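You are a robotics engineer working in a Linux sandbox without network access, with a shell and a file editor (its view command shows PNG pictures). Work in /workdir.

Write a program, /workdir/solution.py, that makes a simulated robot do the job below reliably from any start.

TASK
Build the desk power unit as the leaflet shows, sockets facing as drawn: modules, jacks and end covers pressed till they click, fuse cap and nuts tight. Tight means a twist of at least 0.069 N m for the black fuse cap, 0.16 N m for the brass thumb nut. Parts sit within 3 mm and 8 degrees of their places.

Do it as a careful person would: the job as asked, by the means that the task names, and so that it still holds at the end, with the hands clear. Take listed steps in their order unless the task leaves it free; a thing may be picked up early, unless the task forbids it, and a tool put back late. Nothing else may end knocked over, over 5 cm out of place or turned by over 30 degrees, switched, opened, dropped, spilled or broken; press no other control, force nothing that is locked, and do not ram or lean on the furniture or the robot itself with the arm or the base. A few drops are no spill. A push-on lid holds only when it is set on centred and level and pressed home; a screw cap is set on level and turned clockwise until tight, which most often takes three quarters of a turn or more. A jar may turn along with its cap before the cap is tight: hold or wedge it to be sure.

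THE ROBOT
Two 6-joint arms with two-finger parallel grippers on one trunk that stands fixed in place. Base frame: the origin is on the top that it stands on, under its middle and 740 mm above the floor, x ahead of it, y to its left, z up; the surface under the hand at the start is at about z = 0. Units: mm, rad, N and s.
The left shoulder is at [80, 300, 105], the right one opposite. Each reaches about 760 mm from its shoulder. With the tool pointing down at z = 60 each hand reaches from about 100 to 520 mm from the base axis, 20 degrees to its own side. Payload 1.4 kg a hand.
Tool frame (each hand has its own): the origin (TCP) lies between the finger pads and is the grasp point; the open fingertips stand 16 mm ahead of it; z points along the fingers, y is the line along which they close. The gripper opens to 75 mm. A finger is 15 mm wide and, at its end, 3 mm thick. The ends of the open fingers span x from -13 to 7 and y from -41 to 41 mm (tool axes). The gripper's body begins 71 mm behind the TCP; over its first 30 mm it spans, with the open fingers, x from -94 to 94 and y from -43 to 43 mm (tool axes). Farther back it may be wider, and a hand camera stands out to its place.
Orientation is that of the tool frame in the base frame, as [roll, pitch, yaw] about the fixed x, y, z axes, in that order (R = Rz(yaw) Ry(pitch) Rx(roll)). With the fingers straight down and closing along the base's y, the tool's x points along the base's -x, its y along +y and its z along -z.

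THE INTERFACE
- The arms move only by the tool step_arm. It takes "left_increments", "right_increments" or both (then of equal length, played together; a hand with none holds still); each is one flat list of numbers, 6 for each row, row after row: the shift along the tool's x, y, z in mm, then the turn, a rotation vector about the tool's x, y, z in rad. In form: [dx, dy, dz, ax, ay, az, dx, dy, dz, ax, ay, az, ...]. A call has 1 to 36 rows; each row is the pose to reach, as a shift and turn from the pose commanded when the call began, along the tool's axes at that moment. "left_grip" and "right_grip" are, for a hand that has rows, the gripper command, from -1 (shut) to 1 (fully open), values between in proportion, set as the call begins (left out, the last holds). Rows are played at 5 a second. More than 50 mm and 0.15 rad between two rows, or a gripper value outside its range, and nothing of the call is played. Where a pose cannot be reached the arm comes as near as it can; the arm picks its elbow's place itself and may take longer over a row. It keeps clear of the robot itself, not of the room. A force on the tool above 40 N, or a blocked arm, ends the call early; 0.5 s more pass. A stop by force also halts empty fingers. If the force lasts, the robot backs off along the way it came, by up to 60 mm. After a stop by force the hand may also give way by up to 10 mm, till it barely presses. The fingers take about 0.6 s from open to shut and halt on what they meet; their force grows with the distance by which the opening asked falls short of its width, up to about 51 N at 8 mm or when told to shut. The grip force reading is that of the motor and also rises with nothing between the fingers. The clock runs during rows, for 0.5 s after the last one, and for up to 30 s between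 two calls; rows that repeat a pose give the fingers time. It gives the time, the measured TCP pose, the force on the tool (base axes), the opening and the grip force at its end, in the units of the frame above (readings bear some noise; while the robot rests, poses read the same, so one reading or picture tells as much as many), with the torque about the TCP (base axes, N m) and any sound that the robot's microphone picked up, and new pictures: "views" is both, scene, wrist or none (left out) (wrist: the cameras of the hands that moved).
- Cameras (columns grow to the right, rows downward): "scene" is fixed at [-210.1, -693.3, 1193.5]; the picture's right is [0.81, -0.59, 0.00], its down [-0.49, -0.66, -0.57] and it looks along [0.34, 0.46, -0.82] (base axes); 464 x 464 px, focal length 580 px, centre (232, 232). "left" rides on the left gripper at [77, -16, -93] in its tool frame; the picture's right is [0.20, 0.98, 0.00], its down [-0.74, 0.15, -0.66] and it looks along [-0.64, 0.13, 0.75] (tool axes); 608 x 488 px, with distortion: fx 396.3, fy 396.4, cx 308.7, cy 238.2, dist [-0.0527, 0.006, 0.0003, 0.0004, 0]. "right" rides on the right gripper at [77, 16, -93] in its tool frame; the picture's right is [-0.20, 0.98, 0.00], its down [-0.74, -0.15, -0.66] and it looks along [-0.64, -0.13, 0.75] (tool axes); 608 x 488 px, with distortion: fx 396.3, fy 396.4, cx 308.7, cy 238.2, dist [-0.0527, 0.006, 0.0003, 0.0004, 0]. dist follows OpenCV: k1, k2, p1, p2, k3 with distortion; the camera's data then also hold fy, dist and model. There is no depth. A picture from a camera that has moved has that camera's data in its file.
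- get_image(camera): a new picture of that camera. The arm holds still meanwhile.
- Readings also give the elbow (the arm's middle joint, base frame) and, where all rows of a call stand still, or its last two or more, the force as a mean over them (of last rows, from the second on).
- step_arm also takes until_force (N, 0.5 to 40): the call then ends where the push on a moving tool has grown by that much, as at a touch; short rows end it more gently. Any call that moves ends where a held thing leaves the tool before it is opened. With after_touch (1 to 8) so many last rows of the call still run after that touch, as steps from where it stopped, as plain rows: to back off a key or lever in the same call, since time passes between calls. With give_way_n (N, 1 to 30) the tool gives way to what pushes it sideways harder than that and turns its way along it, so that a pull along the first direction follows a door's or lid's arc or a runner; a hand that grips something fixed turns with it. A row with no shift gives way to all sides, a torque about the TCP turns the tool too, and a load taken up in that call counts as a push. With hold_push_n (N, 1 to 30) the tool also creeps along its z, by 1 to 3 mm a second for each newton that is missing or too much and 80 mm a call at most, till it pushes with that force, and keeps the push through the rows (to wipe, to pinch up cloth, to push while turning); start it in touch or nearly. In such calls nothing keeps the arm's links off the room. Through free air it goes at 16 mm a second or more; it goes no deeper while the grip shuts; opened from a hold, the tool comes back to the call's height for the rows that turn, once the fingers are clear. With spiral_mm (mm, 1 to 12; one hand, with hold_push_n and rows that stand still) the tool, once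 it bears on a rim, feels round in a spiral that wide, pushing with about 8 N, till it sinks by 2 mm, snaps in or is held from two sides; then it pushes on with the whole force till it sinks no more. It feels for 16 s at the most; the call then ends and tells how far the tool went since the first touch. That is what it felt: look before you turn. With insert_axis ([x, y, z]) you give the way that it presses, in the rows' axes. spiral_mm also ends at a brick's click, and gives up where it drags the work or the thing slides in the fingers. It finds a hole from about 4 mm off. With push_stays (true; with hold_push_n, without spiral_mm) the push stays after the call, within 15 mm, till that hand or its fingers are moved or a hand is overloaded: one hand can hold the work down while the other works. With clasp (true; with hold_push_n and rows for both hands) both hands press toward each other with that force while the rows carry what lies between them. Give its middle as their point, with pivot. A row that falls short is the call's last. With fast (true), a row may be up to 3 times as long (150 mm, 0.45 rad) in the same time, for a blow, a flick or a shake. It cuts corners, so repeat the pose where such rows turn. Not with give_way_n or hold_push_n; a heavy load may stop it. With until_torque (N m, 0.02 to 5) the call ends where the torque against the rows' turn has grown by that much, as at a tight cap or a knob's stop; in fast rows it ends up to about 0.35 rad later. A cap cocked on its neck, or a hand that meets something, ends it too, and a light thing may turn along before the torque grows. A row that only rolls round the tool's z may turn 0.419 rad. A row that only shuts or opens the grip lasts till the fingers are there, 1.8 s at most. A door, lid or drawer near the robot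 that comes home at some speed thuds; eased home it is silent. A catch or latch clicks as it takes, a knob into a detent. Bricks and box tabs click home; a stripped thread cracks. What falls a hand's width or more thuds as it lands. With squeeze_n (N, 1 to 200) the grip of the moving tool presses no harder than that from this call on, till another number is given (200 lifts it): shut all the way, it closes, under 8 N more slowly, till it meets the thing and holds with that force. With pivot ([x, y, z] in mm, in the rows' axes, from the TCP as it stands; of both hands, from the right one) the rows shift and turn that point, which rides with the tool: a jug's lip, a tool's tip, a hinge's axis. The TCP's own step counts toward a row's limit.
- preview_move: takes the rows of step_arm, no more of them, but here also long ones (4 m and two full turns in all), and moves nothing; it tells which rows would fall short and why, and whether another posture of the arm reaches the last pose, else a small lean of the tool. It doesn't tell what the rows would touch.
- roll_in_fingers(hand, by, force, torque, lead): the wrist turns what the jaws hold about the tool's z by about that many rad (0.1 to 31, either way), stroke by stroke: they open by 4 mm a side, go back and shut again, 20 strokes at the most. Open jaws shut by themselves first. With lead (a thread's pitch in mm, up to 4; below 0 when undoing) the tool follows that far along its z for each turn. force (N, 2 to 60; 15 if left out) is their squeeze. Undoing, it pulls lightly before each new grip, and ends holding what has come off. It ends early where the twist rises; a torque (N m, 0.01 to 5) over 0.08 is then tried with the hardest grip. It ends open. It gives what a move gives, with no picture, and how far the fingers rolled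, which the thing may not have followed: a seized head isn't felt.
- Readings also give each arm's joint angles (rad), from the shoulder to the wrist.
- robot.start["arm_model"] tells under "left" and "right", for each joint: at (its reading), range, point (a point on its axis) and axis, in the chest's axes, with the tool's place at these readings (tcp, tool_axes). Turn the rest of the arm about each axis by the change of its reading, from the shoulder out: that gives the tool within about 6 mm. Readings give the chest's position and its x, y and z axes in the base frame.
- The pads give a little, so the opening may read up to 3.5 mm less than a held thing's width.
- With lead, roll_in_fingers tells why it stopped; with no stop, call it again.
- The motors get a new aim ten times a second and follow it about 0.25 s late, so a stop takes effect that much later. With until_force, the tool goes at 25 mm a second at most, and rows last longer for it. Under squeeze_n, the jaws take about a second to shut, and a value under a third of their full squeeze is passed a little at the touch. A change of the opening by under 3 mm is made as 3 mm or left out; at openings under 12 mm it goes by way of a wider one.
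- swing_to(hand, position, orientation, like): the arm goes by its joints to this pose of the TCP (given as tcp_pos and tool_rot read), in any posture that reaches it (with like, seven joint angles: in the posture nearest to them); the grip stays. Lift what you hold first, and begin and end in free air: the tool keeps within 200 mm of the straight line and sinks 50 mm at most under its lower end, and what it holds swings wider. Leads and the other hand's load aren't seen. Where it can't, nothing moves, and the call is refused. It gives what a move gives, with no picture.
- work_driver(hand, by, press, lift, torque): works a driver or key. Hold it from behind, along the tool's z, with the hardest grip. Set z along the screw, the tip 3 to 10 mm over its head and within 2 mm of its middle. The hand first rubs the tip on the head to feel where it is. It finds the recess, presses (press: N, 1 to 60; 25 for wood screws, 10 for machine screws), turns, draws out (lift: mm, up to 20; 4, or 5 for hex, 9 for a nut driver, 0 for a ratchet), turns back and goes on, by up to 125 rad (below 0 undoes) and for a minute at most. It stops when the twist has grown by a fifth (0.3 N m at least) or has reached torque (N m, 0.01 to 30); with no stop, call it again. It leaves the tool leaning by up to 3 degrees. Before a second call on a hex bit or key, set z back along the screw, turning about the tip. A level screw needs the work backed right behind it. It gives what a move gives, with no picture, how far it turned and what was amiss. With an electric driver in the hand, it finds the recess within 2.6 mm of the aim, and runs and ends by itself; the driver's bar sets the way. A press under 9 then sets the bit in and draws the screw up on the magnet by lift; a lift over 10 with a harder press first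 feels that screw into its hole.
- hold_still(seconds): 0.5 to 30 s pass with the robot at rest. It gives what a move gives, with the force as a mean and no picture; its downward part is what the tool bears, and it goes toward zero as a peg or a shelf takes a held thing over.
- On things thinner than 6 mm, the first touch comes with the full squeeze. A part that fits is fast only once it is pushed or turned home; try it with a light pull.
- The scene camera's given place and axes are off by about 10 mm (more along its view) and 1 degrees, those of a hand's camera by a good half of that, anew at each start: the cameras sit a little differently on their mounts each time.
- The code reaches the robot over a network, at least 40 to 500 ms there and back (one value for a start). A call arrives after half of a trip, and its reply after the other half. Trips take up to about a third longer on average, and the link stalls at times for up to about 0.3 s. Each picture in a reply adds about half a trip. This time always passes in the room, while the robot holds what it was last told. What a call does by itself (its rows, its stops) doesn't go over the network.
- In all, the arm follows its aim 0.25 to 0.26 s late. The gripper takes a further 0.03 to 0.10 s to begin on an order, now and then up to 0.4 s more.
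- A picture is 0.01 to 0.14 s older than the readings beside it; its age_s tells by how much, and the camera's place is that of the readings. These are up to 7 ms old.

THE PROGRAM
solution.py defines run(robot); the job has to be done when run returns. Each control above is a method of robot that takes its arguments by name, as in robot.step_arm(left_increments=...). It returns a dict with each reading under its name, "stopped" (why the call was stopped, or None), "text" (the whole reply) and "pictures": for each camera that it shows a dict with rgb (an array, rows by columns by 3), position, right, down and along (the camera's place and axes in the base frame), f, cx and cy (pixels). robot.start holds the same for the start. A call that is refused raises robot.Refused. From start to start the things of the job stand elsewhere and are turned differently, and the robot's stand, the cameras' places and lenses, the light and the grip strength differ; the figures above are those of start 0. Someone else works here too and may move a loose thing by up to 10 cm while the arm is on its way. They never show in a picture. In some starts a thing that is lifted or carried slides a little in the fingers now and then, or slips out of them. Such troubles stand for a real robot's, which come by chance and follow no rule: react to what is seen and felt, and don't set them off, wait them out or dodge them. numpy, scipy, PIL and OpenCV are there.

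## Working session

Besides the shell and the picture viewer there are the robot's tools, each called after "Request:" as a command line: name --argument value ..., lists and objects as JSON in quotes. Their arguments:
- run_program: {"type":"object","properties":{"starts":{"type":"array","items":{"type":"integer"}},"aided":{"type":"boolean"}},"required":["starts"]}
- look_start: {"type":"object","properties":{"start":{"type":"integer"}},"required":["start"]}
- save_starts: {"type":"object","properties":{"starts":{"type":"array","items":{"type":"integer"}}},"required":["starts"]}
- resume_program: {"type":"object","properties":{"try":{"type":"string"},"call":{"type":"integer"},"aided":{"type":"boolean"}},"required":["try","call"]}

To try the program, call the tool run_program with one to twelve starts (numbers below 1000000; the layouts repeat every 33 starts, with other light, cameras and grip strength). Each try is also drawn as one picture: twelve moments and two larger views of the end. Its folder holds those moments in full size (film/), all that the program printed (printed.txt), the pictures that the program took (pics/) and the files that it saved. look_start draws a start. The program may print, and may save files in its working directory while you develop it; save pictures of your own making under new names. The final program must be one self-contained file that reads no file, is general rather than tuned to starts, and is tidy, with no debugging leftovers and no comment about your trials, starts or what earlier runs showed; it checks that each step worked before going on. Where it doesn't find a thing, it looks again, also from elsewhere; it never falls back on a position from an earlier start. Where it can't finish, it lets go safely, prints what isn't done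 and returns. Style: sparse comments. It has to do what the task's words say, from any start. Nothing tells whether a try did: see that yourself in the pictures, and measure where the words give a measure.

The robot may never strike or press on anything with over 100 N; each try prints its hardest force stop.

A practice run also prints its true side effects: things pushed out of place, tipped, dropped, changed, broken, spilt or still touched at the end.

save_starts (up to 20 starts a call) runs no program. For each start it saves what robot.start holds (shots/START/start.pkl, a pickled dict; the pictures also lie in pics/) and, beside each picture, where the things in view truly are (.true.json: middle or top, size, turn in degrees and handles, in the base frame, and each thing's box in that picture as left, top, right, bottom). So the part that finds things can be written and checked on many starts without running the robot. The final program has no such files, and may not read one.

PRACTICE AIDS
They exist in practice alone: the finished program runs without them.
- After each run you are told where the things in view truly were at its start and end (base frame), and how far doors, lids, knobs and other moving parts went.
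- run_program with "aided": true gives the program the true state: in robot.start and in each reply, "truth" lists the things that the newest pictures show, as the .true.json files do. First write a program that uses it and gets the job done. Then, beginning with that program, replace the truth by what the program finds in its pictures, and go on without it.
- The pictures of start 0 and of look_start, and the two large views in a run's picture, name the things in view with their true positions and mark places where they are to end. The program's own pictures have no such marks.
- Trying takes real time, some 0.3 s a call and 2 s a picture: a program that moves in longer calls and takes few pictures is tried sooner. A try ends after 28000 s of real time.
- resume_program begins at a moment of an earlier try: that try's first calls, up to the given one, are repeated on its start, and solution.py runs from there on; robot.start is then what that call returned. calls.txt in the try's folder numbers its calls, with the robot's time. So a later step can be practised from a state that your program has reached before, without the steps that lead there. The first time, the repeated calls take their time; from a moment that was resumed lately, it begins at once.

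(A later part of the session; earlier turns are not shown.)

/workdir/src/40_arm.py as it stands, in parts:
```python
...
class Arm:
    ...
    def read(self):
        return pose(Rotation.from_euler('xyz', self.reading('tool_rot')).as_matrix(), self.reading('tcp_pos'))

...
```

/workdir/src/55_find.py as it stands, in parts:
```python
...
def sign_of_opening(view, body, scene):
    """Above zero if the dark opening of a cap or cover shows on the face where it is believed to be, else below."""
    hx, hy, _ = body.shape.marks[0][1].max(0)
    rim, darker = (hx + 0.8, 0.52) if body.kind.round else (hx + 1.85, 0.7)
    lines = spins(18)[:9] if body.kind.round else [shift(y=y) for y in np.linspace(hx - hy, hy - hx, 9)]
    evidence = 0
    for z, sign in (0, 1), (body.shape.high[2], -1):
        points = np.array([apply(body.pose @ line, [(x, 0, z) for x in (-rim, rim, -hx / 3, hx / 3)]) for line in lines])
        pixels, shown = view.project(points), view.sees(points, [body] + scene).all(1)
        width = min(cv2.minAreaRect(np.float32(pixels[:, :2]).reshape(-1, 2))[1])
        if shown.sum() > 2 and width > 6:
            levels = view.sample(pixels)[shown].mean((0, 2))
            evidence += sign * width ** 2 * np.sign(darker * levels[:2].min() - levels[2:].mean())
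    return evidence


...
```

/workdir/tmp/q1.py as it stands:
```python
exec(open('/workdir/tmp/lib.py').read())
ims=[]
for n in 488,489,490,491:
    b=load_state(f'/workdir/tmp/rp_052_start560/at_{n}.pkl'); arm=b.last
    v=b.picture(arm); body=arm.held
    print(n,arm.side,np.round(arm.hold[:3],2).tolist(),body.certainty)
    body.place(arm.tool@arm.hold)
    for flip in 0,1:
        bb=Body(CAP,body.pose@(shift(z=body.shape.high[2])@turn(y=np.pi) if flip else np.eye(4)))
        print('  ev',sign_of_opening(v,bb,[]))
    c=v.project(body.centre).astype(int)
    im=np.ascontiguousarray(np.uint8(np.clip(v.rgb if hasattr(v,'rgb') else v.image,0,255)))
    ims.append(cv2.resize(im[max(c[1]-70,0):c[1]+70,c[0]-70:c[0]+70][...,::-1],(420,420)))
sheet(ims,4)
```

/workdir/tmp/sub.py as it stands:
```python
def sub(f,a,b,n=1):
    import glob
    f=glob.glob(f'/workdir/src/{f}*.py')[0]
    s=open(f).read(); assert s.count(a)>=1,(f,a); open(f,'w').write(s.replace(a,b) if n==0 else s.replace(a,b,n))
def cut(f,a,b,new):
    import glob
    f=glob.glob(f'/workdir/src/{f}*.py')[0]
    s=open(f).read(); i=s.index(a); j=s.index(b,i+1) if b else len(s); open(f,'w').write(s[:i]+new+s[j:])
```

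```bash
cd /workdir/tmp && python3 - <<'E'
exec(open('sub.py').read())
sub('55',"""            evidence += sign * width ** 2 * np.sign(darker * levels[:2].min() - levels[2:].mean())
""","""            excess = levels[2:].mean() / max(levels[:2].min(), 1) - darker
            evidence += sign * width ** 2 * np.interp(excess, (0, 0.05, 0.15, 0.2), (1, 0, 0, -1))
""")
E
QUIET=1 python3 q1.py | grep ev; cat ../src/80_job.py ../src/90_run.py
```

```text
  ev 2273.6148837753717
  ev -2273.6148837753717
  ev 1809.8449369958896
  ev -1879.1484359754456
  ev -2278.2249587698752
  ev 2278.2249587698752
  ev 1786.3278218715755
  ev -1770.6483195716282
# ---------------------------------------------------------------- the job

TAPS = np.array([(0, 0), (1, 0), (-1, 0), (0, 0), (0.5, 1), (0.5, -1), (-0.5, 1), (-0.5, -1)])
CLOCKWISE = np.array([turn(z=-angle) for angle in np.arange(0, 720, 4) * DEG])


class Step:
    """A part's seat on its host, the heights over it at which the part enters and catches, and how it is made fast."""

    def __init__(self, kind, host, x, z, entry, catch=0., torque=0.):
        self.kind, self.host, self.seat, self.entry, self.catch, self.torque = kind, host, shift(x, 0, z), entry, catch, torque
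        self.lean = (8 if torque else 28 if kind is FUSE else 20) * DEG
        self.inside, self.sunk = max(entry - 8, catch), entry - {NUT: 1.1, CAP: 1.75}.get(kind, 3.5)
        self.proud = entry + 5 if torque else entry - 0.5 if catch else 5
        self.play = {NUT: 1.8, FRAME: 5}.get(kind, 3)
        self.taps = TAPS * (0.7 if kind.round else 2.2 if kind is FRAME else 1.3)
        self.wall = (RIM + FASCIA - TONGUE_TOP) * (kind is COVER)


STEPS = ([Step(kind, HOUSING, x, FLOOR, RIM - FLOOR, 10 if kind is DATA else 5.5)
          for kind, x in zip(MODULES, (WALLS[:-1] + WALLS[1:]) / 2)]
         + [Step(kind, DATA, x, TOP - 20, 20, 6) for kind, x in zip(JACKS, PORTS.values())]
         + [Step(FUSE, HOLDER, 0, 20.7, 25.3), Step(CAP, HOLDER, 0, TOP, 6.2, 4.3, torque=0.069),
            Step(FRAME, HOUSING, 0, RIM, STUD_TOP - RIM)]
         + [Step(NUT, HOUSING, s * STUD_X, RIM + FASCIA, 8.3, 5.5, torque=0.16) for s in BOTH]
         + [Step(COVER, HOUSING, s * TONGUE_X, FLOOR, TONGUE_TOP - FLOOR, 6) for s in BOTH])


class Builder(Handler):
    """Guides the parts into their places and makes them fast."""

    def __init__(self, robot):
        super().__init__(robot)
        self.adrift, self.needed_fit, self.presses = False, 0., 0

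    def host(self, step):
        return next(body for body in self.world.built if body.kind is step.host)

    def seat(self, step, height=0.):
        return self.host(step).pose @ step.seat @ shift(z=height)

    def find_housing(self):
        """Looks for the housing afresh, with all that is built into it."""
        world, unit = self.world, self.world.built
        for body, x in itertools.product(unit[:1], (-170, 0, 170)):
            world.doubt(apply(body.pose, (x, 0, 0)))
        world.built = []
        try:
            unit = self.find_group(unit or [Body(HOUSING, np.eye(4))])
        finally:
            world.built = unit
        self.adrift = False

    def check_housing(self):
        self.adrift = self.world.unit_fit < self.needed_fit
        if self.adrift:
            self.needed_fit *= 0.8
            raise Failed('the housing is not where it was')

    def sight(self, arm, step):
        """Looks at the held part and its host."""
        view, host = self.look(arm), self.host(step)
        self.check_housing()
        if host.kind is not HOUSING:
            host.loosen((0.3, 0.3, 0, 0, 0, 0.005))
            fit([(view, host)], self.world.bodies, (3,))
            host.place(host.pose)

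    def offset(self, arm, step):
        """The pose of the held part, as seen from its seat."""
        return inv(self.seat(step)) @ arm.tool @ arm.hold

    def has_entered(self, arm, step):
        self.sight(arm, step)
        at = self.offset(arm, step)
        return at[2, 3] < step.sunk and norm(at[:2, 3]) < step.play and at[2, 2] > np.cos(20 * DEG)

    def wobble(self, arm, step, twins):
        """Turns a cap or nut to and fro on the rim and circles it meanwhile, so that it drops onto the thread."""
        tools = self.seat(step, step.entry - 2) @ twins @ inv(arm.hold)
        rows = [arm.aim(shift(radius * np.cos(k), radius * np.sin(k)) @ tools[min(2 * abs((k + 8) % 16 - 8), len(tools) - 1)])
                for k, radius in enumerate(np.interp(range(33), (0, 25, 32), (0.5, 2.5, 0)))]
        self.play(arm, paced([arm.command] + rows))

    def bites(self, arm, step, twins):
        """Gives a cap or nut its first turn. Returns whether it is then seen on the thread; if not, it is turned back."""
        if not self.has_entered(arm, step):
            self.wobble(arm, step, twins)
        tools = self.seat(step, step.catch - 0.5) @ twins @ inv(arm.hold)
        with contextlib.suppress(Failed):
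            self.twist(arm, tools, 0.1)
            if self.has_entered(arm, step):
                return True
        self.turn_back(arm, tools)
        return False

    def guide(self, arm, step, twins):
        """Lines the held part up and lowers it, from slightly different places till it is seen to enter."""
        def tool(height):
            berth = 0.2 * np.sign(step.seat[0, 3]) * np.clip(height - step.entry, 0, step.wall) + 0.4 * (step.kind in MODULES[:-1])
            return self.seat(step, height) @ shift(tap[0] + berth, tap[1]) @ twins[0] @ inv(arm.hold)

        def sinks(height):
            self.glide(arm, tool(height), stride=2)
            return (arm.tool - tool(height))[2, 3] < 2 or arm.reading('wrist_force')[2] < 10 + 1.5 * attempt

        def lowest():
            heights = np.arange(step.catch, step.inside + 1)
            room = self.world.room(arm, arm.solve(np.array([tool(h) for h in heights]))[0], self.width, [arm.held])
            return heights[np.argmax(np.minimum(room, 1.5))]

        def enters():
            if step.torque:
                sinks(step.catch - 1)
                return self.bites(arm, step, twins)
            return sinks(step.entry - 4.5) and sinks(step.inside) and self.has_entered(arm, step) and sinks(lowest())

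        tap = step.taps[0]
        self.travel(arm, arm.raised(tool(step.entry + step.wall), 16), views='wrist')
        self.sight(arm, step)
        for attempt, tap in enumerate(step.taps):
            for _ in range(3):
                if strain(arm, tool(step.inside)[None], self.width) >= NEVER or tool(0)[2, 2] > -np.cos(2.5 * step.lean):
                    raise Failed(f'the {step.kind.name} hangs askew')
                self.glide(arm, tool(step.entry + 3), stride=6, views='wrist')
                self.sight(arm, step)
                if apart(arm.tool, tool(step.entry + 3), step.kind.shape.radius) < 1.5:
                    break
                arm.trim()
            self.glide(arm, tool(step.entry + 1.5))
            self.settle(arm, tool(step.entry + 1.5), 0.5 + step.kind.shape.radius / 200)
            if enters():
                break
            depth = max(step.entry - self.offset(arm, step)[2, 3], 0)
            self.glide(arm, shift(z=depth) @ arm.tool, tool(step.entry + 9), views='wrist')
            self.sight(arm, step)
        else:
            raise Failed(f'the {step.kind.name} does not go in')

    def height(self, arm, step):
        """How far the newest part stands above its seat, by sight. If it has left its place, it counts as loose again."""
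        world, view, body = self.world, self.picture(arm), self.world.built.pop()
        view.hand.append((body.shape, inv(view.pose) @ body.pose))
        world.locate(view)
        view.hand.pop()
        world.built.append(body)
        self.check_housing()
        seat = self.seated(body, step)
        starts = [shift(z=z) @ seat for z in np.arange(0, step.entry + 3, 3)]
        fit_best(view, body, world.bodies, starts, (0.4, 0.4, 3, 0.02, 0.02, 0.02), (6, 3))
        height = apply(body.pose - seat, body.shape.centre)[2]
        body.place(shift(z=height) @ seat)
        if not self.rig.clicks and (body.score < 0.45 or not -3 < height < step.proud):
            starts = [start @ turn(*tilt) for start in starts[::-2][:3] for tilt in [(0, 0, 0), *circle(0.3, 0, n=4)]]
            fit_best(view, body, world.bodies, starts, (3, 3, 3, 0.2, 0.2, 0.1), (14, 7, 3))
            world.loose.append(world.built.pop())
            body.propped = True
            raise Failed(f'the {step.kind.name} is not in its place')
        return height

    def seated(self, body, step):
        return min(self.seat(step) @ step.kind.twins, key=lambda at: apart(at, body.pose))

    def set_in(self, step):
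        """Brings a part into its place and lets go of it."""
        twins = step.kind.twins[::1 + step.kind.round]
        arm, goal = self.fetch(step.kind, self.seat(step, step.inside) @ twins, step.lean)
        twins = self.arc(arm, step, step.catch, inv(arm.hold), arm.held) if step.torque else twins[goal:]
        self.rig.clicks = 0
        try:
            self.guide(arm, step, twins)
        except Failed:
            if self.holds(arm) or norm(self.offset(arm, step)[:3, 3]) > step.entry + 3:
                raise
        self.world.built.append(self.let_go(arm))
        self.rise(arm, 25, views='wrist')
        self.height(arm, step)

    def press(self, step, body):
        """Pushes a part home with the fingertips."""
        gap, top = 10 if body.kind in JACKS else 37, min(body.shape.high[2], TOP)
        tips = np.array([spin @ pose(DOWN, top * UP) @ turn(y=lean) @ shift(-1, 0, -TIP)
                         for spin in spins(2) for lean in np.arange(-30, 21, 5) * DEG])
        costs = np.array([strain(arm, body.pose @ tips, gap, self.world, self.world.built) + arm.parked
                          for arm in self.rig.arms]) + 30 * (1 + tips[:, 2, 2])
        side, best = np.unravel_index(np.argmin(costs), costs.shape)
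        arm, tip = self.rig.arms[side], tips[best]
        if apart(arm.tool, body.pose @ tip, 60) > 50:
            self.make_way(arm)
            self.travel(arm, shift(z=15) @ body.pose @ tip, gap, 'wrist')
            self.height(arm, step)
        self.glide(arm, shift(z=10) @ body.pose @ tip, shift(z=2) @ body.pose @ tip, stride=6, gap=gap)
        axis = -arm.tool[2, :3]
        for _ in range(3):
            self.wait(arm, 12, hold_push_n=30, insert_axis=axis.tolist())
            if self.rig.clicks:
                break
        arm.command = arm.command @ shift(*axis * ((inv(arm.command) @ arm.read)[:3, 3] @ axis + 14))
        self.glide(arm, shift(z=16) @ body.pose @ tip, views='wrist')
        arm.command = arm.command @ shift(*axis * ((inv(arm.command) @ arm.read)[:3, 3] @ axis))
        self.presses += 1
        if self.height(arm, step) > (3 if self.rig.clicks else 0.7) or not self.rig.clicks and self.presses < 3:
            raise Failed(f'the {step.kind.name} has not clicked home')

    def arc(self, arm, step, height, grasp, body):
        """The longest run of clockwise turns through which this arm can take the part."""
        tools = self.seat(step, height) @ CLOCKWISE @ grasp
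        good = strain(arm, tools, self.width + 2 * SPARE, self.world, [body]) < 3
        good[1:] &= np.abs(np.diff(arm.solve(tools)[0][:, 5])) < 0.3
        runs = ndimage.label(good)[0]
        if not runs.any():
            raise Failed(f'the {arm.side} hand cannot turn the {step.kind.name}')
        return CLOCKWISE[runs == np.argmax(np.bincount(runs)[1:]) + 1][:62]

    def twist(self, arm, tools, torque):
        """Turns what the fingers hold through these poses. Returns whether it met that torque.

        The wrist springs back at such a stop, so it then goes a little further and stays wound up.
        """
        rows = [arm.aim(shift(z=-1) @ tool) for tool in tools[nearest(tools, arm.tool):]]
        stopped = self.rig.step({arm: paced([arm.command] + rows[:max(len(rows) - 4, 1)])[:36]}, until_torque=torque)
        if stopped and 'torque' not in stopped:
            raise Failed(stopped)
        if stopped:
            here = nearest(rows, arm.read)
            self.play(arm, paced([arm.command] + rows[here:here + 5]))
        return bool(stopped)

    def turn_back(self, arm, tools):
        rows = paced([arm.command] + [arm.aim(tool) for tool in tools[nearest(tools, arm.tool)::-1]])
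        self.play(arm, rows + rows[-1:], views='wrist')

    def screw(self, step, body):
        """Turns a cap or nut down stroke by stroke, till it holds against half as much again as is asked."""
        grasp, arcs = pose(DOWN, (body.shape.high[2] - 8.5 + TIP) * UP) @ shift(1), {}
        for arm in self.rig.arms:
            with contextlib.suppress(Failed):
                arcs[arm] = len(self.arc(arm, step, 0, grasp, body)) - 10 * arm.parked
        arm = max(arcs, key=arcs.get, default=arm)
        height, squeeze, snug = max((body.pose - self.seat(step))[2, 3], 0), 12 + 150 * step.torque, False
        self.make_way(arm)
        start = self.seat(step, height) @ self.arc(arm, step, height, grasp, body)[0] @ grasp
        self.travel(arm, shift(z=14) @ start, self.width + 2 * SPARE, 'wrist')
        for _ in range(30):
            height = np.clip(self.height(arm, step), 0, step.entry)
            tools = self.seat(step, height) @ self.arc(arm, step, height, grasp, body)[:14 if snug else None] @ grasp
            self.glide(arm, tools[0], stride=8)
            self.wait(arm, 4, 0, squeeze_n=squeeze)
            self.check_grip(arm, body)
            tight = self.twist(arm, tools, 1.5 * step.torque if snug else 0.1)
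            self.wait(arm, 3, self.width + 2 * SPARE)
            arm.trim()
            if tight and snug and height < 1.5:
                return self.rise(arm, 30)
            squeeze, snug = squeeze + 6 * (snug and not tight), tight
            self.turn_back(arm, shift(z=5) @ tools)
        raise Failed(f'the {step.kind.name} does not get tight')

    def build_in(self, step):
        """Does whatever is still missing of a step."""
        world = self.world
        if (self.adrift or not world.built) and not any(arm.held for arm in self.rig.arms):
            self.find_housing()
        if len(world.built) < STEPS.index(step) + 2:
            self.set_in(step)
        body = world.built[-1]
        if step.catch:
            (self.screw if step.torque else self.press)(step, body)
        body.place(self.seated(body, step))

    def install(self, step):
        self.used, self.rebuffs, self.needed_fit, self.presses = [], 0, 0.55, 0
        self.persist(self.build_in, step)

    def withdraw(self):
        for arm in self.rig.arms * 2:
            with contextlib.suppress(Failed):
                self.recover(keep=False)
            with contextlib.suppress(Failed):
                self.park(arm)


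def run(robot):
    builder, to_do = Builder(robot), list(STEPS)
    try:
        builder.survey()
        while to_do:
            builder.install(to_do[0])
            to_do.pop(0)
    except Failed as trouble:
        print('giving up:', trouble)
    finally:
        builder.withdraw()
        print('not done: ' + ', '.join(step.kind.name for step in to_do) if to_do else 'the unit is built')
```

```bash
cd /workdir && ./mk && tar czf bak/src_054.tgz src && cp solution.py bak/solution_054.py && grep -n "#" solution.py | cut -c1-170 && grep -n "open(\|pickle\|truth\|print(\|imwrite\|^import\|^from" solution.py; python -m pyflakes solution.py 2>/dev/null | head; awk 'length>135' solution.py | wc -l
```

```text
26:# ---------------------------------------------------------------- geometry
112:# ---------------------------------------------------------------- kinematics
160:# ---------------------------------------------------------------- shapes
242:# ---------------------------------------------------------------- parts
336:# ---------------------------------------------------------------- fitting edges
591:# ---------------------------------------------------------------- colours
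714:# ---------------------------------------------------------------- arms
921:# ---------------------------------------------------------------- calibration
982:# ---------------------------------------------------------------- finding things
1208:# ---------------------------------------------------------------- the top and what is on it
1402:# ---------------------------------------------------------------- parts that have fallen onto other things
1496:# ---------------------------------------------------------------- moving and looking
1668:# ---------------------------------------------------------------- choosing grasps
1877:# ---------------------------------------------------------------- taking and putting down
1884:# A held part has stayed, crept or slipped: where to begin its fit, its spread, the reaches and the score that will do.
2212:# ---------------------------------------------------------------- the job
6:import contextlib
7:import itertools
8:import re
10:import cv2
11:import numpy as np
12:from scipy import ndimage
13:from scipy.spatial import ConvexHull
14:from scipy.spatial.distance import cdist
15:from scipy.spatial.transform import Rotation
1602:                print('looking from elsewhere:', trouble)
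2209:                print('trying again:', trouble)
2502:        print('giving up:', trouble)
2505:        print('not done: ' + ', '.join(step.kind.name for step in to_do) if to_do else 'the unit is built')
0
```

Request:
run_program --starts '[561,562,563,564,565,566,567,568,569,570,571,572]'

```text
start 561: the program ran to its end; ended at 2151 s after 760 calls; force stops 0; side effects: none; picture: runs/054_start561/film.png
truly, at the start (base frame, mm): fascia frame middle [376.0, 0.0, 9.0], turned -91.0 degrees; black switch module middle [479.0, 264.0, 11.0], turned -90.0 degrees; yellow fuse module middle [135.0, 414.0, 11.0], turned -166.0 degrees; white socket module middle [253.0, 318.0, 20.0], turned -103.0 degrees; white socket module middle [358.0, 303.0, 20.0], turned -104.0 degrees; white socket module middle [345.0, 383.0, 20.0], turned -95.0 degrees; red socket module middle [474.0, 52.0, 20.0], turned -62.0 degrees; grey charger module middle [289.0, 504.0, 11.0], turned 1.0 degrees; black data module middle [315.0, -392.0, 20.0], turned -72.0 degrees; blue number module middle [624.0, -284.0, 11.0], turned 178.0 degrees; blue data jack middle [291.0, -300.0, 7.0], turned -26.0 degrees; green data jack middle [236.0, -412.0, 7.0], turned 172.0 degrees; orange data jack middle [419.0, -474.0, 7.0], turned 120.0 degrees; purple data jack middle [387.0, -279.0, 7.0], turned 28.0 degrees; black fuse cap middle [476.0, -430.0, 10.0], turned -59.0 degrees; brass thumb nut middle [546.0, -319.0, 7.0], turned -98.0 degrees
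truly, at the end (base frame, mm): fascia frame middle [283.0, -1.0, 37.0], turned -90.0 degrees; black switch module middle [283.0, 167.0, 28.0], turned -91.0 degrees; yellow fuse module middle [283.0, 144.0, 29.0], turned 89.0 degrees; white socket module middle [283.0, 65.0, 26.0], turned -91.0 degrees; white socket module middle [283.0, 110.0, 26.0], turned -90.0 degrees; white socket module middle [283.0, 20.0, 26.0], turned -91.0 degrees; red socket module middle [283.0, -25.0, 26.0], turned -91.0 degrees; grey charger module middle [283.0, -58.0, 26.0], turned 90.0 degrees; black data module middle [283.0, -115.0, 26.0], turned -90.0 degrees; blue number module middle [284.0, -171.0, 26.0], turned 90.0 degrees; blue data jack middle [283.0, -84.0, 42.0], turned -90.0 degrees; green data jack middle [283.0, -105.0, 42.0], turned -91.0 degrees; purple data jack middle [284.0, -147.0, 42.0], turned -90.0 degrees; black fuse cap middle [283.0, 144.0, 56.0], turned -54.0 degrees; brass thumb nut middle [283.0, 195.0, 52.0], turned 47.0 degrees; black end cover middle [282.0, 221.0, 26.0], turned -90.0 degrees
the unit is built

start 562: the program ran to its end; ended at 2001 s after 740 calls; force stops 0; side effects: none; picture: runs/054_start562/film.png
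truly, at the start (base frame, mm): fascia frame middle [401.0, 157.0, 9.0], turned -94.0 degrees; black switch module middle [220.0, 154.0, 11.0], turned 168.0 degrees; yellow fuse module middle [163.0, 371.0, 23.0], turned -71.0 degrees; white socket module middle [188.0, 544.0, 20.0], turned -52.0 degrees; white socket module middle [397.0, 443.0, 20.0], turned -9.0 degrees; white socket module middle [311.0, 426.0, 20.0], turned -111.0 degrees; red socket module middle [487.0, 244.0, 20.0], turned -175.0 degrees; black data module middle [86.0, -96.0, 20.0], turned 75.0 degrees; blue number module middle [489.0, -232.0, 11.0], turned 68.0 degrees; blue data jack middle [380.0, -267.0, 7.0], turned -100.0 degrees; green data jack middle [186.0, 37.0, 7.0], turned -42.0 degrees; orange data jack middle [298.0, -180.0, 7.0], turned -61.0 degrees; purple data jack middle [548.0, -148.0, 7.0], turned -20.0 degrees; black fuse cap middle [127.0, 46.0, 10.0], turned -74.0 degrees; brass thumb nut middle [398.0, -183.0, 7.0], turned -127.0 degrees; black end cover middle [393.0, 522.0, 20.0], turned -113.0 degrees
truly, at the end (base frame, mm): fascia frame middle [283.0, 147.0, 37.0], turned 90.0 degrees; black switch module middle [283.0, 316.0, 28.0], turned -90.0 degrees; yellow fuse module middle [283.0, 294.0, 29.0], turned 90.0 degrees; white socket module middle [283.0, 260.0, 26.0], turned -90.0 degrees; white socket module middle [283.0, 170.0, 26.0], turned -91.0 degrees; white socket module middle [283.0, 215.0, 26.0], turned -90.0 degrees; red socket module middle [283.0, 125.0, 26.0], turned -90.0 degrees; black data module middle [283.0, 35.0, 26.0], turned -90.0 degrees; blue number module middle [284.0, -21.0, 26.0], turned -90.0 degrees; black fuse cap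 middle [283.0, 294.0, 56.0], turned 99.0 degrees; brass thumb nut middle [284.0, -50.0, 52.0], turned 115.0 degrees; black end cover middle [284.0, -76.0, 26.0], turned 90.0 degrees; brass thumb nut middle [283.0, 345.0, 52.0], turned 38.0 degrees; black end cover middle [283.0, 370.0, 26.0], turned -89.0 degrees; power unit housing middle [283.0, 147.0, 27.0], turned -90.0 degrees; green plug middle [310.0, -498.0, 6.0], turned -90.0 degrees
the unit is built

start 563: the program ran to its end; ended at 2662 s after 898 calls; force stops 0; side effects: none; picture: runs/054_start563/film.png
truly, at the start (base frame, mm): cartridge fuse middle [444.0, -178.0, 21.0], turned -97.0 degrees; fascia frame middle [368.0, 42.0, 9.0], turned -91.0 degrees; black switch module middle [568.0, 368.0, 11.0], turned -107.0 degrees; yellow fuse module middle [154.0, 289.0, 23.0], turned -70.0 degrees; white socket module middle [184.0, 432.0, 20.0], turned -93.0 degrees; white socket module middle [392.0, 343.0, 20.0], turned -93.0 degrees; white socket module middle [337.0, 410.0, 20.0], turned -111.0 degrees; red socket module middle [474.0, 222.0, 20.0], turned -64.0 degrees; grey charger module middle [413.0, 581.0, 11.0], turned 148.0 degrees; black data module middle [618.0, -379.0, 20.0], turned 155.0 degrees; blue number module middle [376.0, -267.0, 11.0], turned -87.0 degrees; blue data jack middle [262.0, -390.0, 7.0], turned 108.0 degrees; green data jack middle [284.0, -293.0, 7.0], turned 112.0 degrees; orange data jack middle [518.0, -207.0, 7.0], turned 38.0 degrees; purple data jack middle [354.0, -423.0, 7.0], turned 96.0 degrees; black fuse cap middle [444.0, -343.0, 10.0], turned -98.0 degrees
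truly, at the end (base frame, mm): fascia frame middle [284.0, 48.0, 37.0], turned -90.0 degrees; black switch module middle [283.0, 217.0, 28.0], turned 90.0 degrees; yellow fuse module middle [284.0, 195.0, 29.0], turned 91.0 degrees; white socket module middle [284.0, 71.0, 26.0], turned -90.0 degrees; white socket module middle [284.0, 161.0, 26.0], turned -91.0 degrees; white socket module middle [284.0, 116.0, 26.0], turned -90.0 degrees; red socket module middle [284.0, 26.0, 26.0], turned -91.0 degrees; grey charger module middle [284.0, -8.0, 26.0], turned 90.0 degrees; black data module middle [284.0, -64.0, 26.0], turned -90.0 degrees; blue number module middle [284.0, -120.0, 26.0], turned -90.0 degrees; blue data jack middle [284.0, -32.0, 42.0], turned -90.0 degrees; black fuse cap middle [284.0, 195.0, 56.0], turned -113.0 degrees; brass thumb nut middle [284.0, -149.0, 52.0], turned 74.0 degrees; black end cover middle [285.0, -174.0, 26.0], turned 90.0 degrees; brass thumb nut middle [283.0, 246.0, 52.0], turned -115.0 degrees; black end cover middle [283.0, 272.0, 26.0], turned -90.0 degrees
trying again: the fuse cap hangs askew
trying again: stopped in row 8 (left hand): the held thing left the tool; the commanded pose is now the measured one
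trying again: stopped in row 6 (right hand): the held thing left the tool; the commanded pose is now the measured one
trying again: the end cover does not go in
the unit is built

start 564: the program ran to its end; ended at 2316 s after 725 calls; force stops 0; side effects: none; picture: runs/054_start564/film.png
truly, at the start (base frame, mm): cartridge fuse middle [537.0, -167.0, 21.0], turned -92.0 degrees; fascia frame middle [385.0, 60.0, 9.0], turned 88.0 degrees; black switch module middle [477.0, 169.0, 11.0], turned 136.0 degrees; yellow fuse module middle [203.0, 347.0, 23.0], turned -61.0 degrees; white socket module middle [363.0, 327.0, 20.0], turned -14.0 degrees; white socket module middle [340.0, 482.0, 20.0], turned -67.0 degrees; red socket module middle [530.0, 367.0, 20.0], turned -19.0 degrees; grey charger module middle [339.0, 597.0, 11.0], turned 116.0 degrees; black data module middle [320.0, -356.0, 20.0], turned 2.0 degrees; blue data jack middle [584.0, -263.0, 7.0], turned -150.0 degrees; green data jack middle [206.0, -197.0, 7.0], turned -109.0 degrees; orange data jack middle [468.0, -61.0, 7.0], turned -8.0 degrees; purple data jack middle [144.0, 73.0, 7.0], turned -16.0 degrees; black fuse cap middle [241.0, -263.0, 10.0], turned -135.0 degrees; brass thumb nut middle [411.0, -241.0, 7.0], turned -6.0 degrees; black end cover middle [313.0, 392.0, 20.0], turned -62.0 degrees
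truly, at the end (base frame, mm): fascia frame middle [283.0, 97.0, 37.0], turned 90.0 degrees; white socket module middle [283.0, 165.0, 26.0], turned -91.0 degrees; white socket module middle [283.0, 210.0, 26.0], turned -90.0 degrees; red socket module middle [283.0, 75.0, 26.0], turned -91.0 degrees; grey charger module middle [283.0, 42.0, 26.0], turned 90.0 degrees; black data module middle [283.0, -15.0, 26.0], turned -90.0 degrees; blue data jack middle [283.0, 17.0, 42.0], turned 91.0 degrees; green data jack middle [283.0, -4.0, 42.0], turned 90.0 degrees; orange data jack middle [283.0, -25.0, 42.0], turned 88.0 degrees; black fuse cap middle [283.0, 244.0, 56.0], turned -58.0 degrees; brass thumb nut middle [283.0, 295.0, 52.0], turned 78.0 degrees; black end cover middle [283.0, 321.0, 26.0], turned -90.0 degrees; brass thumb nut middle [284.0, -100.0, 52.0], turned 127.0 degrees; black end cover middle [284.0, -125.0, 26.0], turned -90.0 degrees; power unit housing middle [283.0, 98.0, 27.0], turned -90.0 degrees; green plug middle [310.0, -548.0, 6.0], turned -90.0 degrees
the unit is built

start 565: the program ran to its end; ended at 2319 s after 797 calls; force stops 0; side effects: none; picture: runs/054_start565/film.png
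truly, at the start (base frame, mm): cartridge fuse middle [474.0, -132.0, 21.0], turned -83.0 degrees; fascia frame middle [381.0, 77.0, 9.0], turned -86.0 degrees; black switch module middle [171.0, 317.0, 11.0], turned -13.0 degrees; yellow fuse module middle [110.0, 502.0, 11.0], turned 151.0 degrees; white socket module middle [307.0, 616.0, 20.0], turned -110.0 degrees; white socket module middle [456.0, 356.0, 20.0], turned -125.0 degrees; white socket module middle [309.0, 488.0, 20.0], turned 102.0 degrees; red socket module middle [554.0, 426.0, 20.0], turned 59.0 degrees; grey charger module middle [382.0, 647.0, 11.0], turned -145.0 degrees; black data module middle [143.0, -115.0, 20.0], turned 103.0 degrees; blue number module middle [527.0, -236.0, 11.0], turned -158.0 degrees; blue data jack middle [565.0, -303.0, 7.0], turned -174.0 degrees; green data jack middle [118.0, -24.0, 7.0], turned -127.0 degrees; orange data jack middle [170.0, -258.0, 7.0], turned -2.0 degrees; purple data jack middle [464.0, -28.0, 7.0], turned -118.0 degrees; black fuse cap middle [168.0, -196.0, 10.0], turned -140.0 degrees
truly, at the end (base frame, mm): fascia frame middle [283.0, 149.0, 37.0], turned -90.0 degrees; black switch module middle [283.0, 317.0, 28.0], turned 89.0 degrees; yellow fuse module middle [283.0, 295.0, 29.0], turned 89.0 degrees; white socket module middle [283.0, 261.0, 26.0], turned -90.0 degrees; red socket module middle [283.0, 126.0, 26.0], turned -91.0 degrees; grey charger module middle [283.0, 92.0, 26.0], turned 89.0 degrees; black data module middle [283.0, 36.0, 26.0], turned -90.0 degrees; blue number module middle [283.0, -20.0, 26.0], turned -89.0 degrees; blue data jack middle [283.0, 68.0, 42.0], turned 89.0 degrees; green data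 jack middle [283.0, 47.0, 42.0], turned 89.0 degrees; orange data jack middle [283.0, 26.0, 42.0], turned 90.0 degrees; purple data jack middle [283.0, 5.0, 42.0], turned 89.0 degrees; black fuse cap middle [283.0, 295.0, 56.0], turned -30.0 degrees; brass thumb nut middle [283.0, -49.0, 52.0], turned 159.0 degrees; black end cover middle [283.0, 371.0, 26.0], turned 90.0 degrees; brass thumb nut middle [283.0, 346.0, 52.0], turned 43.0 degrees
trying again: stopped in row 10 (right hand): the held thing left the tool; the commanded pose is now the measured one
trying again: stopped in row 6 (left hand): the held thing left the tool; the commanded pose is now the measured one
the unit is built

start 566: the program ran to its end; ended at 1940 s after 733 calls; force stops 0; side effects: none; picture: runs/054_start566/film.png
truly, at the start (base frame, mm): cartridge fuse middle [526.0, -274.0, 21.0], turned -106.0 degrees; fascia frame middle [454.0, 1.0, 9.0], turned 87.0 degrees; black switch module middle [194.0, 253.0, 22.0], turned -81.0 degrees; white socket module middle [200.0, 469.0, 20.0], turned -84.0 degrees; white socket module middle [382.0, 270.0, 20.0], turned -71.0 degrees; white socket module middle [273.0, 424.0, 20.0], turned -79.0 degrees; red socket module middle [502.0, 274.0, 20.0], turned 21.0 degrees; grey charger module middle [324.0, 511.0, 11.0], turned -9.0 degrees; black data module middle [173.0, -107.0, 20.0], turned -66.0 degrees; blue number module middle [298.0, -288.0, 11.0], turned 155.0 degrees; blue data jack middle [232.0, -308.0, 7.0], turned -94.0 degrees; green data jack middle [383.0, -359.0, 7.0], turned -8.0 degrees; orange data jack middle [223.0, -255.0, 7.0], turned 101.0 degrees; purple data jack middle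 [360.0, -167.0, 7.0], turned 38.0 degrees; black fuse cap middle [279.0, -378.0, 10.0], turned -142.0 degrees; brass thumb nut middle [355.0, -55.0, 7.0], turned 110.0 degrees
truly, at the end (base frame, mm): fascia frame middle [284.0, -1.0, 37.0], turned 90.0 degrees; black switch module middle [285.0, 167.0, 28.0], turned -91.0 degrees; yellow fuse module middle [285.0, 144.0, 29.0], turned -92.0 degrees; white socket module middle [284.0, 20.0, 26.0], turned -91.0 degrees; white socket module middle [285.0, 65.0, 26.0], turned -91.0 degrees; white socket module middle [285.0, 110.0, 26.0], turned -91.0 degrees; red socket module middle [284.0, -25.0, 26.0], turned -91.0 degrees; grey charger module middle [284.0, -58.0, 26.0], turned 89.0 degrees; black data module middle [284.0, -115.0, 26.0], turned -90.0 degrees; blue number module middle [283.0, -171.0, 26.0], turned -90.0 degrees; blue data jack middle [284.0, -84.0, 42.0], turned -90.0 degrees; green data jack middle [284.0, -105.0, 42.0], turned -90.0 degrees; orange data jack middle [284.0, -126.0, 42.0], turned -90.0 degrees; purple data jack middle [284.0, -147.0, 42.0], turned -89.0 degrees; black fuse cap middle [285.0, 144.0, 56.0], turned 91.0 degrees; brass thumb nut middle [285.0, 195.0, 52.0], turned 155.0 degrees
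the unit is built

start 567: the program ran to its end; ended at 1482 s after 506 calls; force stops 0; side effects: none; picture: runs/054_start567/film.png
truly, at the start (base frame, mm): cartridge fuse middle [359.0, -367.0, 21.0], turned -116.0 degrees; fascia frame middle [342.0, 26.0, 9.0], turned 87.0 degrees; black switch module middle [425.0, 160.0, 11.0], turned 95.0 degrees; yellow fuse module middle [431.0, 425.0, 11.0], turned 156.0 degrees; white socket module middle [199.0, 436.0, 20.0], turned -96.0 degrees; white socket module middle [197.0, 295.0, 20.0], turned -88.0 degrees; white socket module middle [272.0, 291.0, 20.0], turned -97.0 degrees; red socket module middle [140.0, 68.0, 20.0], turned 46.0 degrees; grey charger module middle [307.0, 511.0, 11.0], turned 60.0 degrees; black data module middle [213.0, -333.0, 20.0], turned 18.0 degrees; blue number module middle [97.0, -27.0, 11.0], turned -166.0 degrees; blue data jack middle [439.0, -126.0, 7.0], turned 12.0 degrees; green data jack middle [371.0, -238.0, 7.0], turned 53.0 degrees; orange data jack middle [378.0, -290.0, 7.0], turned 121.0 degrees; purple data jack middle [477.0, -448.0, 7.0], turned -42.0 degrees; black fuse cap middle [355.0, -503.0, 10.0], turned -150.0 degrees
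truly, at the end (base frame, mm): fascia frame middle [234.0, -1.0, 37.0], turned 90.0 degrees; white socket module middle [234.0, 65.0, 26.0], turned -90.0 degrees; white socket module middle [234.0, 20.0, 26.0], turned -90.0 degrees; white socket module middle [234.0, 110.0, 26.0], turned -90.0 degrees; red socket module middle [234.0, -25.0, 26.0], turned -90.0 degrees; blue number module middle [234.0, -171.0, 26.0], turned -89.0 degrees; black fuse cap middle [234.0, 144.0, 56.0], turned -115.0 degrees; brass thumb nut middle [51.0, -161.0, 7.0], turned -78.0 degrees; black end cover middle [453.0, 277.0, 9.0], turned 60.0 degrees; brass thumb nut middle [585.0, -281.0, 7.0], turned -92.0 degrees; black end cover middle [396.0, 522.0, 9.0], turned -161.0 degrees; drilled wooden block middle [360.0, -368.0, 8.0], turned -116.0 degrees; power unit housing middle [234.0, -2.0, 27.0], turned -90.0 degrees; green plug middle [260.0, -648.0, 6.0], turned -90.0 degrees; green plug middle [260.0, -682.0, 6.0], turned -90.0 degrees; green patch lead middle [138.0, -665.0, 3.0]
trying again: the left hand fell short
trying again: the left hand fell short
trying again: the left hand fell short
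trying again: the left hand fell short
trying again: the left hand fell short
trying again: the left hand fell short
trying again: the left hand fell short
trying again: the left hand fell short
trying again: the left hand fell short
trying again: the left hand fell short
trying again: the left hand fell short
giving up: the left hand fell short
not done: thumb nut, thumb nut, end cover, end cover

start 568: the program ran to its end; ended at 2181 s after 685 calls; force stops 0; side effects: none; picture: runs/054_start568/film.png
truly, at the start (base frame, mm): cartridge fuse middle [495.0, -435.0, 21.0], turned -120.0 degrees; fascia frame middle [372.0, -187.0, 9.0], turned -92.0 degrees; black switch module middle [236.0, 180.0, 22.0], turned -103.0 degrees; white socket module middle [148.0, 220.0, 20.0], turned -94.0 degrees; white socket module middle [336.0, 151.0, 20.0], turned -72.0 degrees; white socket module middle [358.0, 220.0, 20.0], turned -100.0 degrees; red socket module middle [413.0, 124.0, 20.0], turned -7.0 degrees; grey charger module middle [275.0, 264.0, 20.0], turned -118.0 degrees; black data module middle [109.0, -122.0, 20.0], turned -174.0 degrees; blue number module middle [266.0, -622.0, 11.0], turned -49.0 degrees; blue data jack middle [309.0, -550.0, 7.0], turned 161.0 degrees; green data jack middle [394.0, -602.0, 7.0], turned 172.0 degrees; orange data jack middle [243.0, -483.0, 7.0], turned 80.0 degrees; purple data jack middle [439.0, -540.0, 7.0], turned -162.0 degrees; black fuse cap middle [106.0, -489.0, 10.0], turned 115.0 degrees; brass thumb nut middle [476.0, -129.0, 7.0], turned 130.0 degrees
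truly, at the end (base frame, mm): fascia frame middle [284.0, -151.0, 37.0], turned -90.0 degrees; black switch module middle [284.0, 17.0, 28.0], turned -90.0 degrees; yellow fuse module middle [284.0, -5.0, 29.0], turned -91.0 degrees; white socket module middle [284.0, -129.0, 26.0], turned -89.0 degrees; white socket module middle [284.0, -39.0, 26.0], turned -90.0 degrees; white socket module middle [284.0, -84.0, 26.0], turned -90.0 degrees; red socket module middle [284.0, -174.0, 26.0], turned -90.0 degrees; grey charger module middle [284.0, -208.0, 26.0], turned -90.0 degrees; black data module middle [284.0, -264.0, 26.0], turned -90.0 degrees; blue number module middle [284.0, -320.0, 26.0], turned -90.0 degrees; blue data jack middle [284.0, -232.0, 42.0], turned 89.0 degrees; green data jack middle [284.0, -253.0, 42.0], turned 89.0 degrees; orange data jack middle [284.0, -274.0, 42.0], turned -91.0 degrees; purple data jack middle [284.0, -295.0, 42.0], turned 92.0 degrees; black fuse cap middle [284.0, -5.0, 56.0], turned -9.0 degrees; brass thumb nut middle [284.0, -349.0, 52.0], turned 50.0 degrees
trying again: stopped in row 5 (right hand): the held thing left the tool; the commanded pose is now the measured one
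trying again: stopped in row 6 (left hand): the held thing left the tool; the commanded pose is now the measured one
the unit is built

start 569: the program ran to its end; ended at 2032 s after 718 calls; force stops 0; side effects: none; picture: runs/054_start569/film.png
truly, at the start (base frame, mm): fascia frame middle [363.0, 134.0, 9.0], turned -90.0 degrees; black switch module middle [153.0, 345.0, 22.0], turned -60.0 degrees; yellow fuse module middle [65.0, 474.0, 11.0], turned -59.0 degrees; white socket module middle [262.0, 524.0, 20.0], turned -75.0 degrees; white socket module middle [388.0, 415.0, 20.0], turned -70.0 degrees; white socket module middle [343.0, 510.0, 20.0], turned -97.0 degrees; red socket module middle [133.0, 172.0, 20.0], turned -175.0 degrees; grey charger module middle [296.0, 653.0, 11.0], turned -88.0 degrees; black data module middle [210.0, -319.0, 20.0], turned 19.0 degrees; blue number module middle [312.0, -175.0, 11.0], turned 155.0 degrees; blue data jack middle [437.0, 61.0, 7.0], turned -169.0 degrees; green data jack middle [394.0, -158.0, 7.0], turned -107.0 degrees; orange data jack middle [380.0, -212.0, 7.0], turned 180.0 degrees; purple data jack middle [297.0, -251.0, 7.0], turned 108.0 degrees; black fuse cap middle [464.0, -182.0, 10.0], turned -57.0 degrees; brass thumb nut middle [361.0, -267.0, 7.0], turned -18.0 degrees
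truly, at the end (base frame, mm): fascia frame middle [284.0, 149.0, 37.0], turned -90.0 degrees; black data module middle [283.0, 36.0, 26.0], turned -90.0 degrees; blue number module middle [283.0, -21.0, 26.0], turned -90.0 degrees; purple data jack middle [283.0, 4.0, 42.0], turned 90.0 degrees; brass thumb nut middle [283.0, -50.0, 52.0], turned -132.0 degrees; black end cover middle [283.0, -75.0, 26.0], turned -90.0 degrees; black end cover middle [283.0, 371.0, 26.0], turned -90.0 degrees; power unit housing middle [283.0, 148.0, 27.0], turned -90.0 degrees; green plug middle [310.0, -498.0, 6.0], turned -90.0 degrees; green patch lead middle [188.0, -515.0, 3.0]; green plug middle [310.0, -532.0, 6.0], turned -90.0 degrees; red plug middle [310.0, -571.0, 6.0], turned -90.0 degrees; red patch lead middle [188.0, -588.0, 3.0]; drilled wooden block middle [485.0, -99.0, 8.0], turned -113.0 degrees; power unit leaflet middle [585.0, 216.0, 133.0], turned -85.0 degrees; red plug middle [310.0, -605.0, 6.0], turned -90.0 degrees
the unit is built

start 570: the program ran to its end; ended at 2175 s after 849 calls; force stops 1, the hardest at 45 N; side effects: none; picture: runs/054_start570/film.png
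truly, at the start (base frame, mm): fascia frame middle [292.0, 78.0, 9.0], turned -95.0 degrees; black switch module middle [395.0, 267.0, 11.0], turned -21.0 degrees; white socket module middle [124.0, 570.0, 20.0], turned -96.0 degrees; white socket module middle [484.0, 365.0, 20.0], turned -22.0 degrees; white socket module middle [273.0, 347.0, 20.0], turned -104.0 degrees; red socket module middle [365.0, 376.0, 20.0], turned -75.0 degrees; grey charger module middle [393.0, 591.0, 11.0], turned -20.0 degrees; black data module middle [304.0, -411.0, 20.0], turned -134.0 degrees; blue data jack middle [373.0, -251.0, 7.0], turned -13.0 degrees; green data jack middle [70.0, -62.0, 7.0], turned -157.0 degrees; orange data jack middle [-31.0, -120.0, 7.0], turned -162.0 degrees; purple data jack middle [147.0, -344.0, 7.0], turned 136.0 degrees; brass thumb nut middle [379.0, 115.0, 7.0], turned 141.0 degrees; black end cover middle [400.0, 434.0, 20.0], turned -96.0 degrees; black end cover middle [363.0, 518.0, 20.0], turned -112.0 degrees; drilled wooden block middle [309.0, -264.0, 8.0], turned -72.0 degrees
truly, at the end (base frame, mm): fascia frame middle [183.0, 98.0, 37.0], turned -90.0 degrees; black switch module middle [182.0, 267.0, 28.0], turned -90.0 degrees; yellow fuse module middle [182.0, 245.0, 29.0], turned 89.0 degrees; white socket module middle [182.0, 211.0, 26.0], turned -90.0 degrees; white socket module middle [183.0, 121.0, 26.0], turned -90.0 degrees; white socket module middle [183.0, 166.0, 26.0], turned -90.0 degrees; red socket module middle [183.0, 76.0, 26.0], turned -90.0 degrees; grey charger module middle [183.0, 42.0, 26.0], turned 90.0 degrees; black data module middle [183.0, -15.0, 26.0], turned -90.0 degrees; blue number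 module middle [183.0, -70.0, 26.0], turned -89.0 degrees; blue data jack middle [183.0, 17.0, 42.0], turned -90.0 degrees; green data jack middle [183.0, -4.0, 42.0], turned 90.0 degrees; orange data jack middle [183.0, -25.0, 42.0], turned 89.0 degrees; purple data jack middle [183.0, -46.0, 42.0], turned -90.0 degrees; black fuse cap middle [182.0, 245.0, 56.0], turned -155.0 degrees; brass thumb nut middle [182.0, 296.0, 52.0], turned 18.0 degrees
trying again: stopped in row 6 (left hand): the force on the tool passed its limit at 45 N (the readings are from after the stop); the commanded pose is now the measured one
trying again: no hand can bring the fuse to its place
trying again: no hand can bring the fuse to its place
the unit is built

start 571: the program ran to its end; ended at 2044 s after 782 calls; force stops 0; side effects: none; picture: runs/054_start571/film.png
truly, at the start (base frame, mm): cartridge fuse middle [359.0, -317.0, 21.0], turned -101.0 degrees; fascia frame middle [382.0, 54.0, 9.0], turned -89.0 degrees; black switch module middle [479.0, 281.0, 11.0], turned 66.0 degrees; yellow fuse module middle [340.0, 432.0, 23.0], turned -78.0 degrees; white socket module middle [190.0, 348.0, 20.0], turned -100.0 degrees; white socket module middle [421.0, 352.0, 20.0], turned -76.0 degrees; white socket module middle [349.0, 373.0, 20.0], turned -81.0 degrees; red socket module middle [475.0, 56.0, 20.0], turned 23.0 degrees; grey charger module middle [576.0, 517.0, 11.0], turned 111.0 degrees; black data module middle [167.0, -304.0, 20.0], turned 141.0 degrees; blue number module middle [555.0, -258.0, 11.0], turned 22.0 degrees; blue data jack middle [296.0, -271.0, 7.0], turned 114.0 degrees; green data jack middle [214.0, -35.0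, 7.0], turned 120.0 degrees; orange data jack middle [370.0, -207.0, 7.0], turned -51.0 degrees; purple data jack middle [404.0, -391.0, 7.0], turned -57.0 degrees; black fuse cap middle [446.0, -214.0, 10.0], turned 6.0 degrees
truly, at the end (base frame, mm): fascia frame middle [285.0, 47.0, 37.0], turned -91.0 degrees; black switch module middle [287.0, 216.0, 28.0], turned 89.0 degrees; yellow fuse module middle [287.0, 194.0, 29.0], turned 88.0 degrees; white socket module middle [286.0, 70.0, 26.0], turned -91.0 degrees; white socket module middle [286.0, 115.0, 26.0], turned -91.0 degrees; white socket module middle [287.0, 160.0, 26.0], turned -91.0 degrees; red socket module middle [285.0, 25.0, 26.0], turned -91.0 degrees; grey charger module middle [285.0, -9.0, 26.0], turned 89.0 degrees; black data module middle [284.0, -65.0, 26.0], turned -91.0 degrees; blue number module middle [283.0, -121.0, 26.0], turned -90.0 degrees; blue data jack middle [284.0, -34.0, 42.0], turned -91.0 degrees; green data jack middle [284.0, -55.0, 42.0], turned 89.0 degrees; purple data jack middle [284.0, -97.0, 42.0], turned -90.0 degrees; black fuse cap middle [287.0, 194.0, 56.0], turned 7.0 degrees; brass thumb nut middle [283.0, -150.0, 52.0], turned 5.0 degrees; black end cover middle [283.0, -175.0, 26.0], turned 90.0 degrees
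trying again: the fuse cap hangs askew
the unit is built

start 572: the program ran to its end; ended at 2111 s after 798 calls; force stops 0; side effects: none; picture: runs/054_start572/film.png
truly, at the start (base frame, mm): cartridge fuse middle [423.0, -176.0, 21.0], turned -93.0 degrees; fascia frame middle [379.0, 162.0, 9.0], turned -88.0 degrees; black switch module middle [182.0, 231.0, 11.0], turned -127.0 degrees; yellow fuse module middle [245.0, 518.0, 23.0], turned -102.0 degrees; white socket module middle [188.0, 445.0, 20.0], turned -125.0 degrees; white socket module middle [371.0, 426.0, 20.0], turned -74.0 degrees; white socket module middle [298.0, 433.0, 20.0], turned -89.0 degrees; red socket module middle [555.0, 457.0, 20.0], turned 127.0 degrees; grey charger module middle [334.0, 549.0, 11.0], turned -65.0 degrees; black data module middle [209.0, -192.0, 20.0], turned -52.0 degrees; blue number module middle [302.0, -279.0, 11.0], turned -104.0 degrees; blue data jack middle [70.0, 91.0, 7.0], turned -47.0 degrees; green data jack middle [476.0, -202.0, 7.0], turned -179.0 degrees; purple data jack middle [513.0, -145.0, 7.0], turned -148.0 degrees; black fuse cap middle [404.0, -245.0, 10.0], turned 79.0 degrees; black end cover middle [395.0, 485.0, 20.0], turned -80.0 degrees
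truly, at the end (base frame, mm): fascia frame middle [283.0, 147.0, 37.0], turned -90.0 degrees; black switch module middle [284.0, 317.0, 28.0], turned 90.0 degrees; yellow fuse module middle [284.0, 294.0, 29.0], turned -91.0 degrees; white socket module middle [284.0, 170.0, 26.0], turned -91.0 degrees; white socket module middle [284.0, 215.0, 26.0], turned -90.0 degrees; white socket module middle [284.0, 260.0, 26.0], turned -90.0 degrees; red socket module middle [284.0, 125.0, 26.0], turned -91.0 degrees; black data module middle [284.0, 35.0, 26.0], turned -90.0 degrees; blue number module middle [283.0, -21.0, 26.0], turned -90.0 degrees; black fuse cap middle [284.0, 294.0, 56.0], turned 148.0 degrees; brass thumb nut middle [284.0, 345.0, 52.0], turned 47.0 degrees; black end cover middle [283.0, -75.0, 26.0], turned -90.0 degrees; brass thumb nut middle [283.0, -50.0, 52.0], turned -116.0 degrees; black end cover middle [284.0, 371.0, 26.0], turned -90.0 degrees; power unit housing middle [284.0, 148.0, 27.0], turned -90.0 degrees; drilled wooden block middle [423.0, -175.0, 8.0], turned -93.0 degrees
trying again: stopped in row 12 (left hand): the held thing left the tool; the commanded pose is now the measured one
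the unit is built
```

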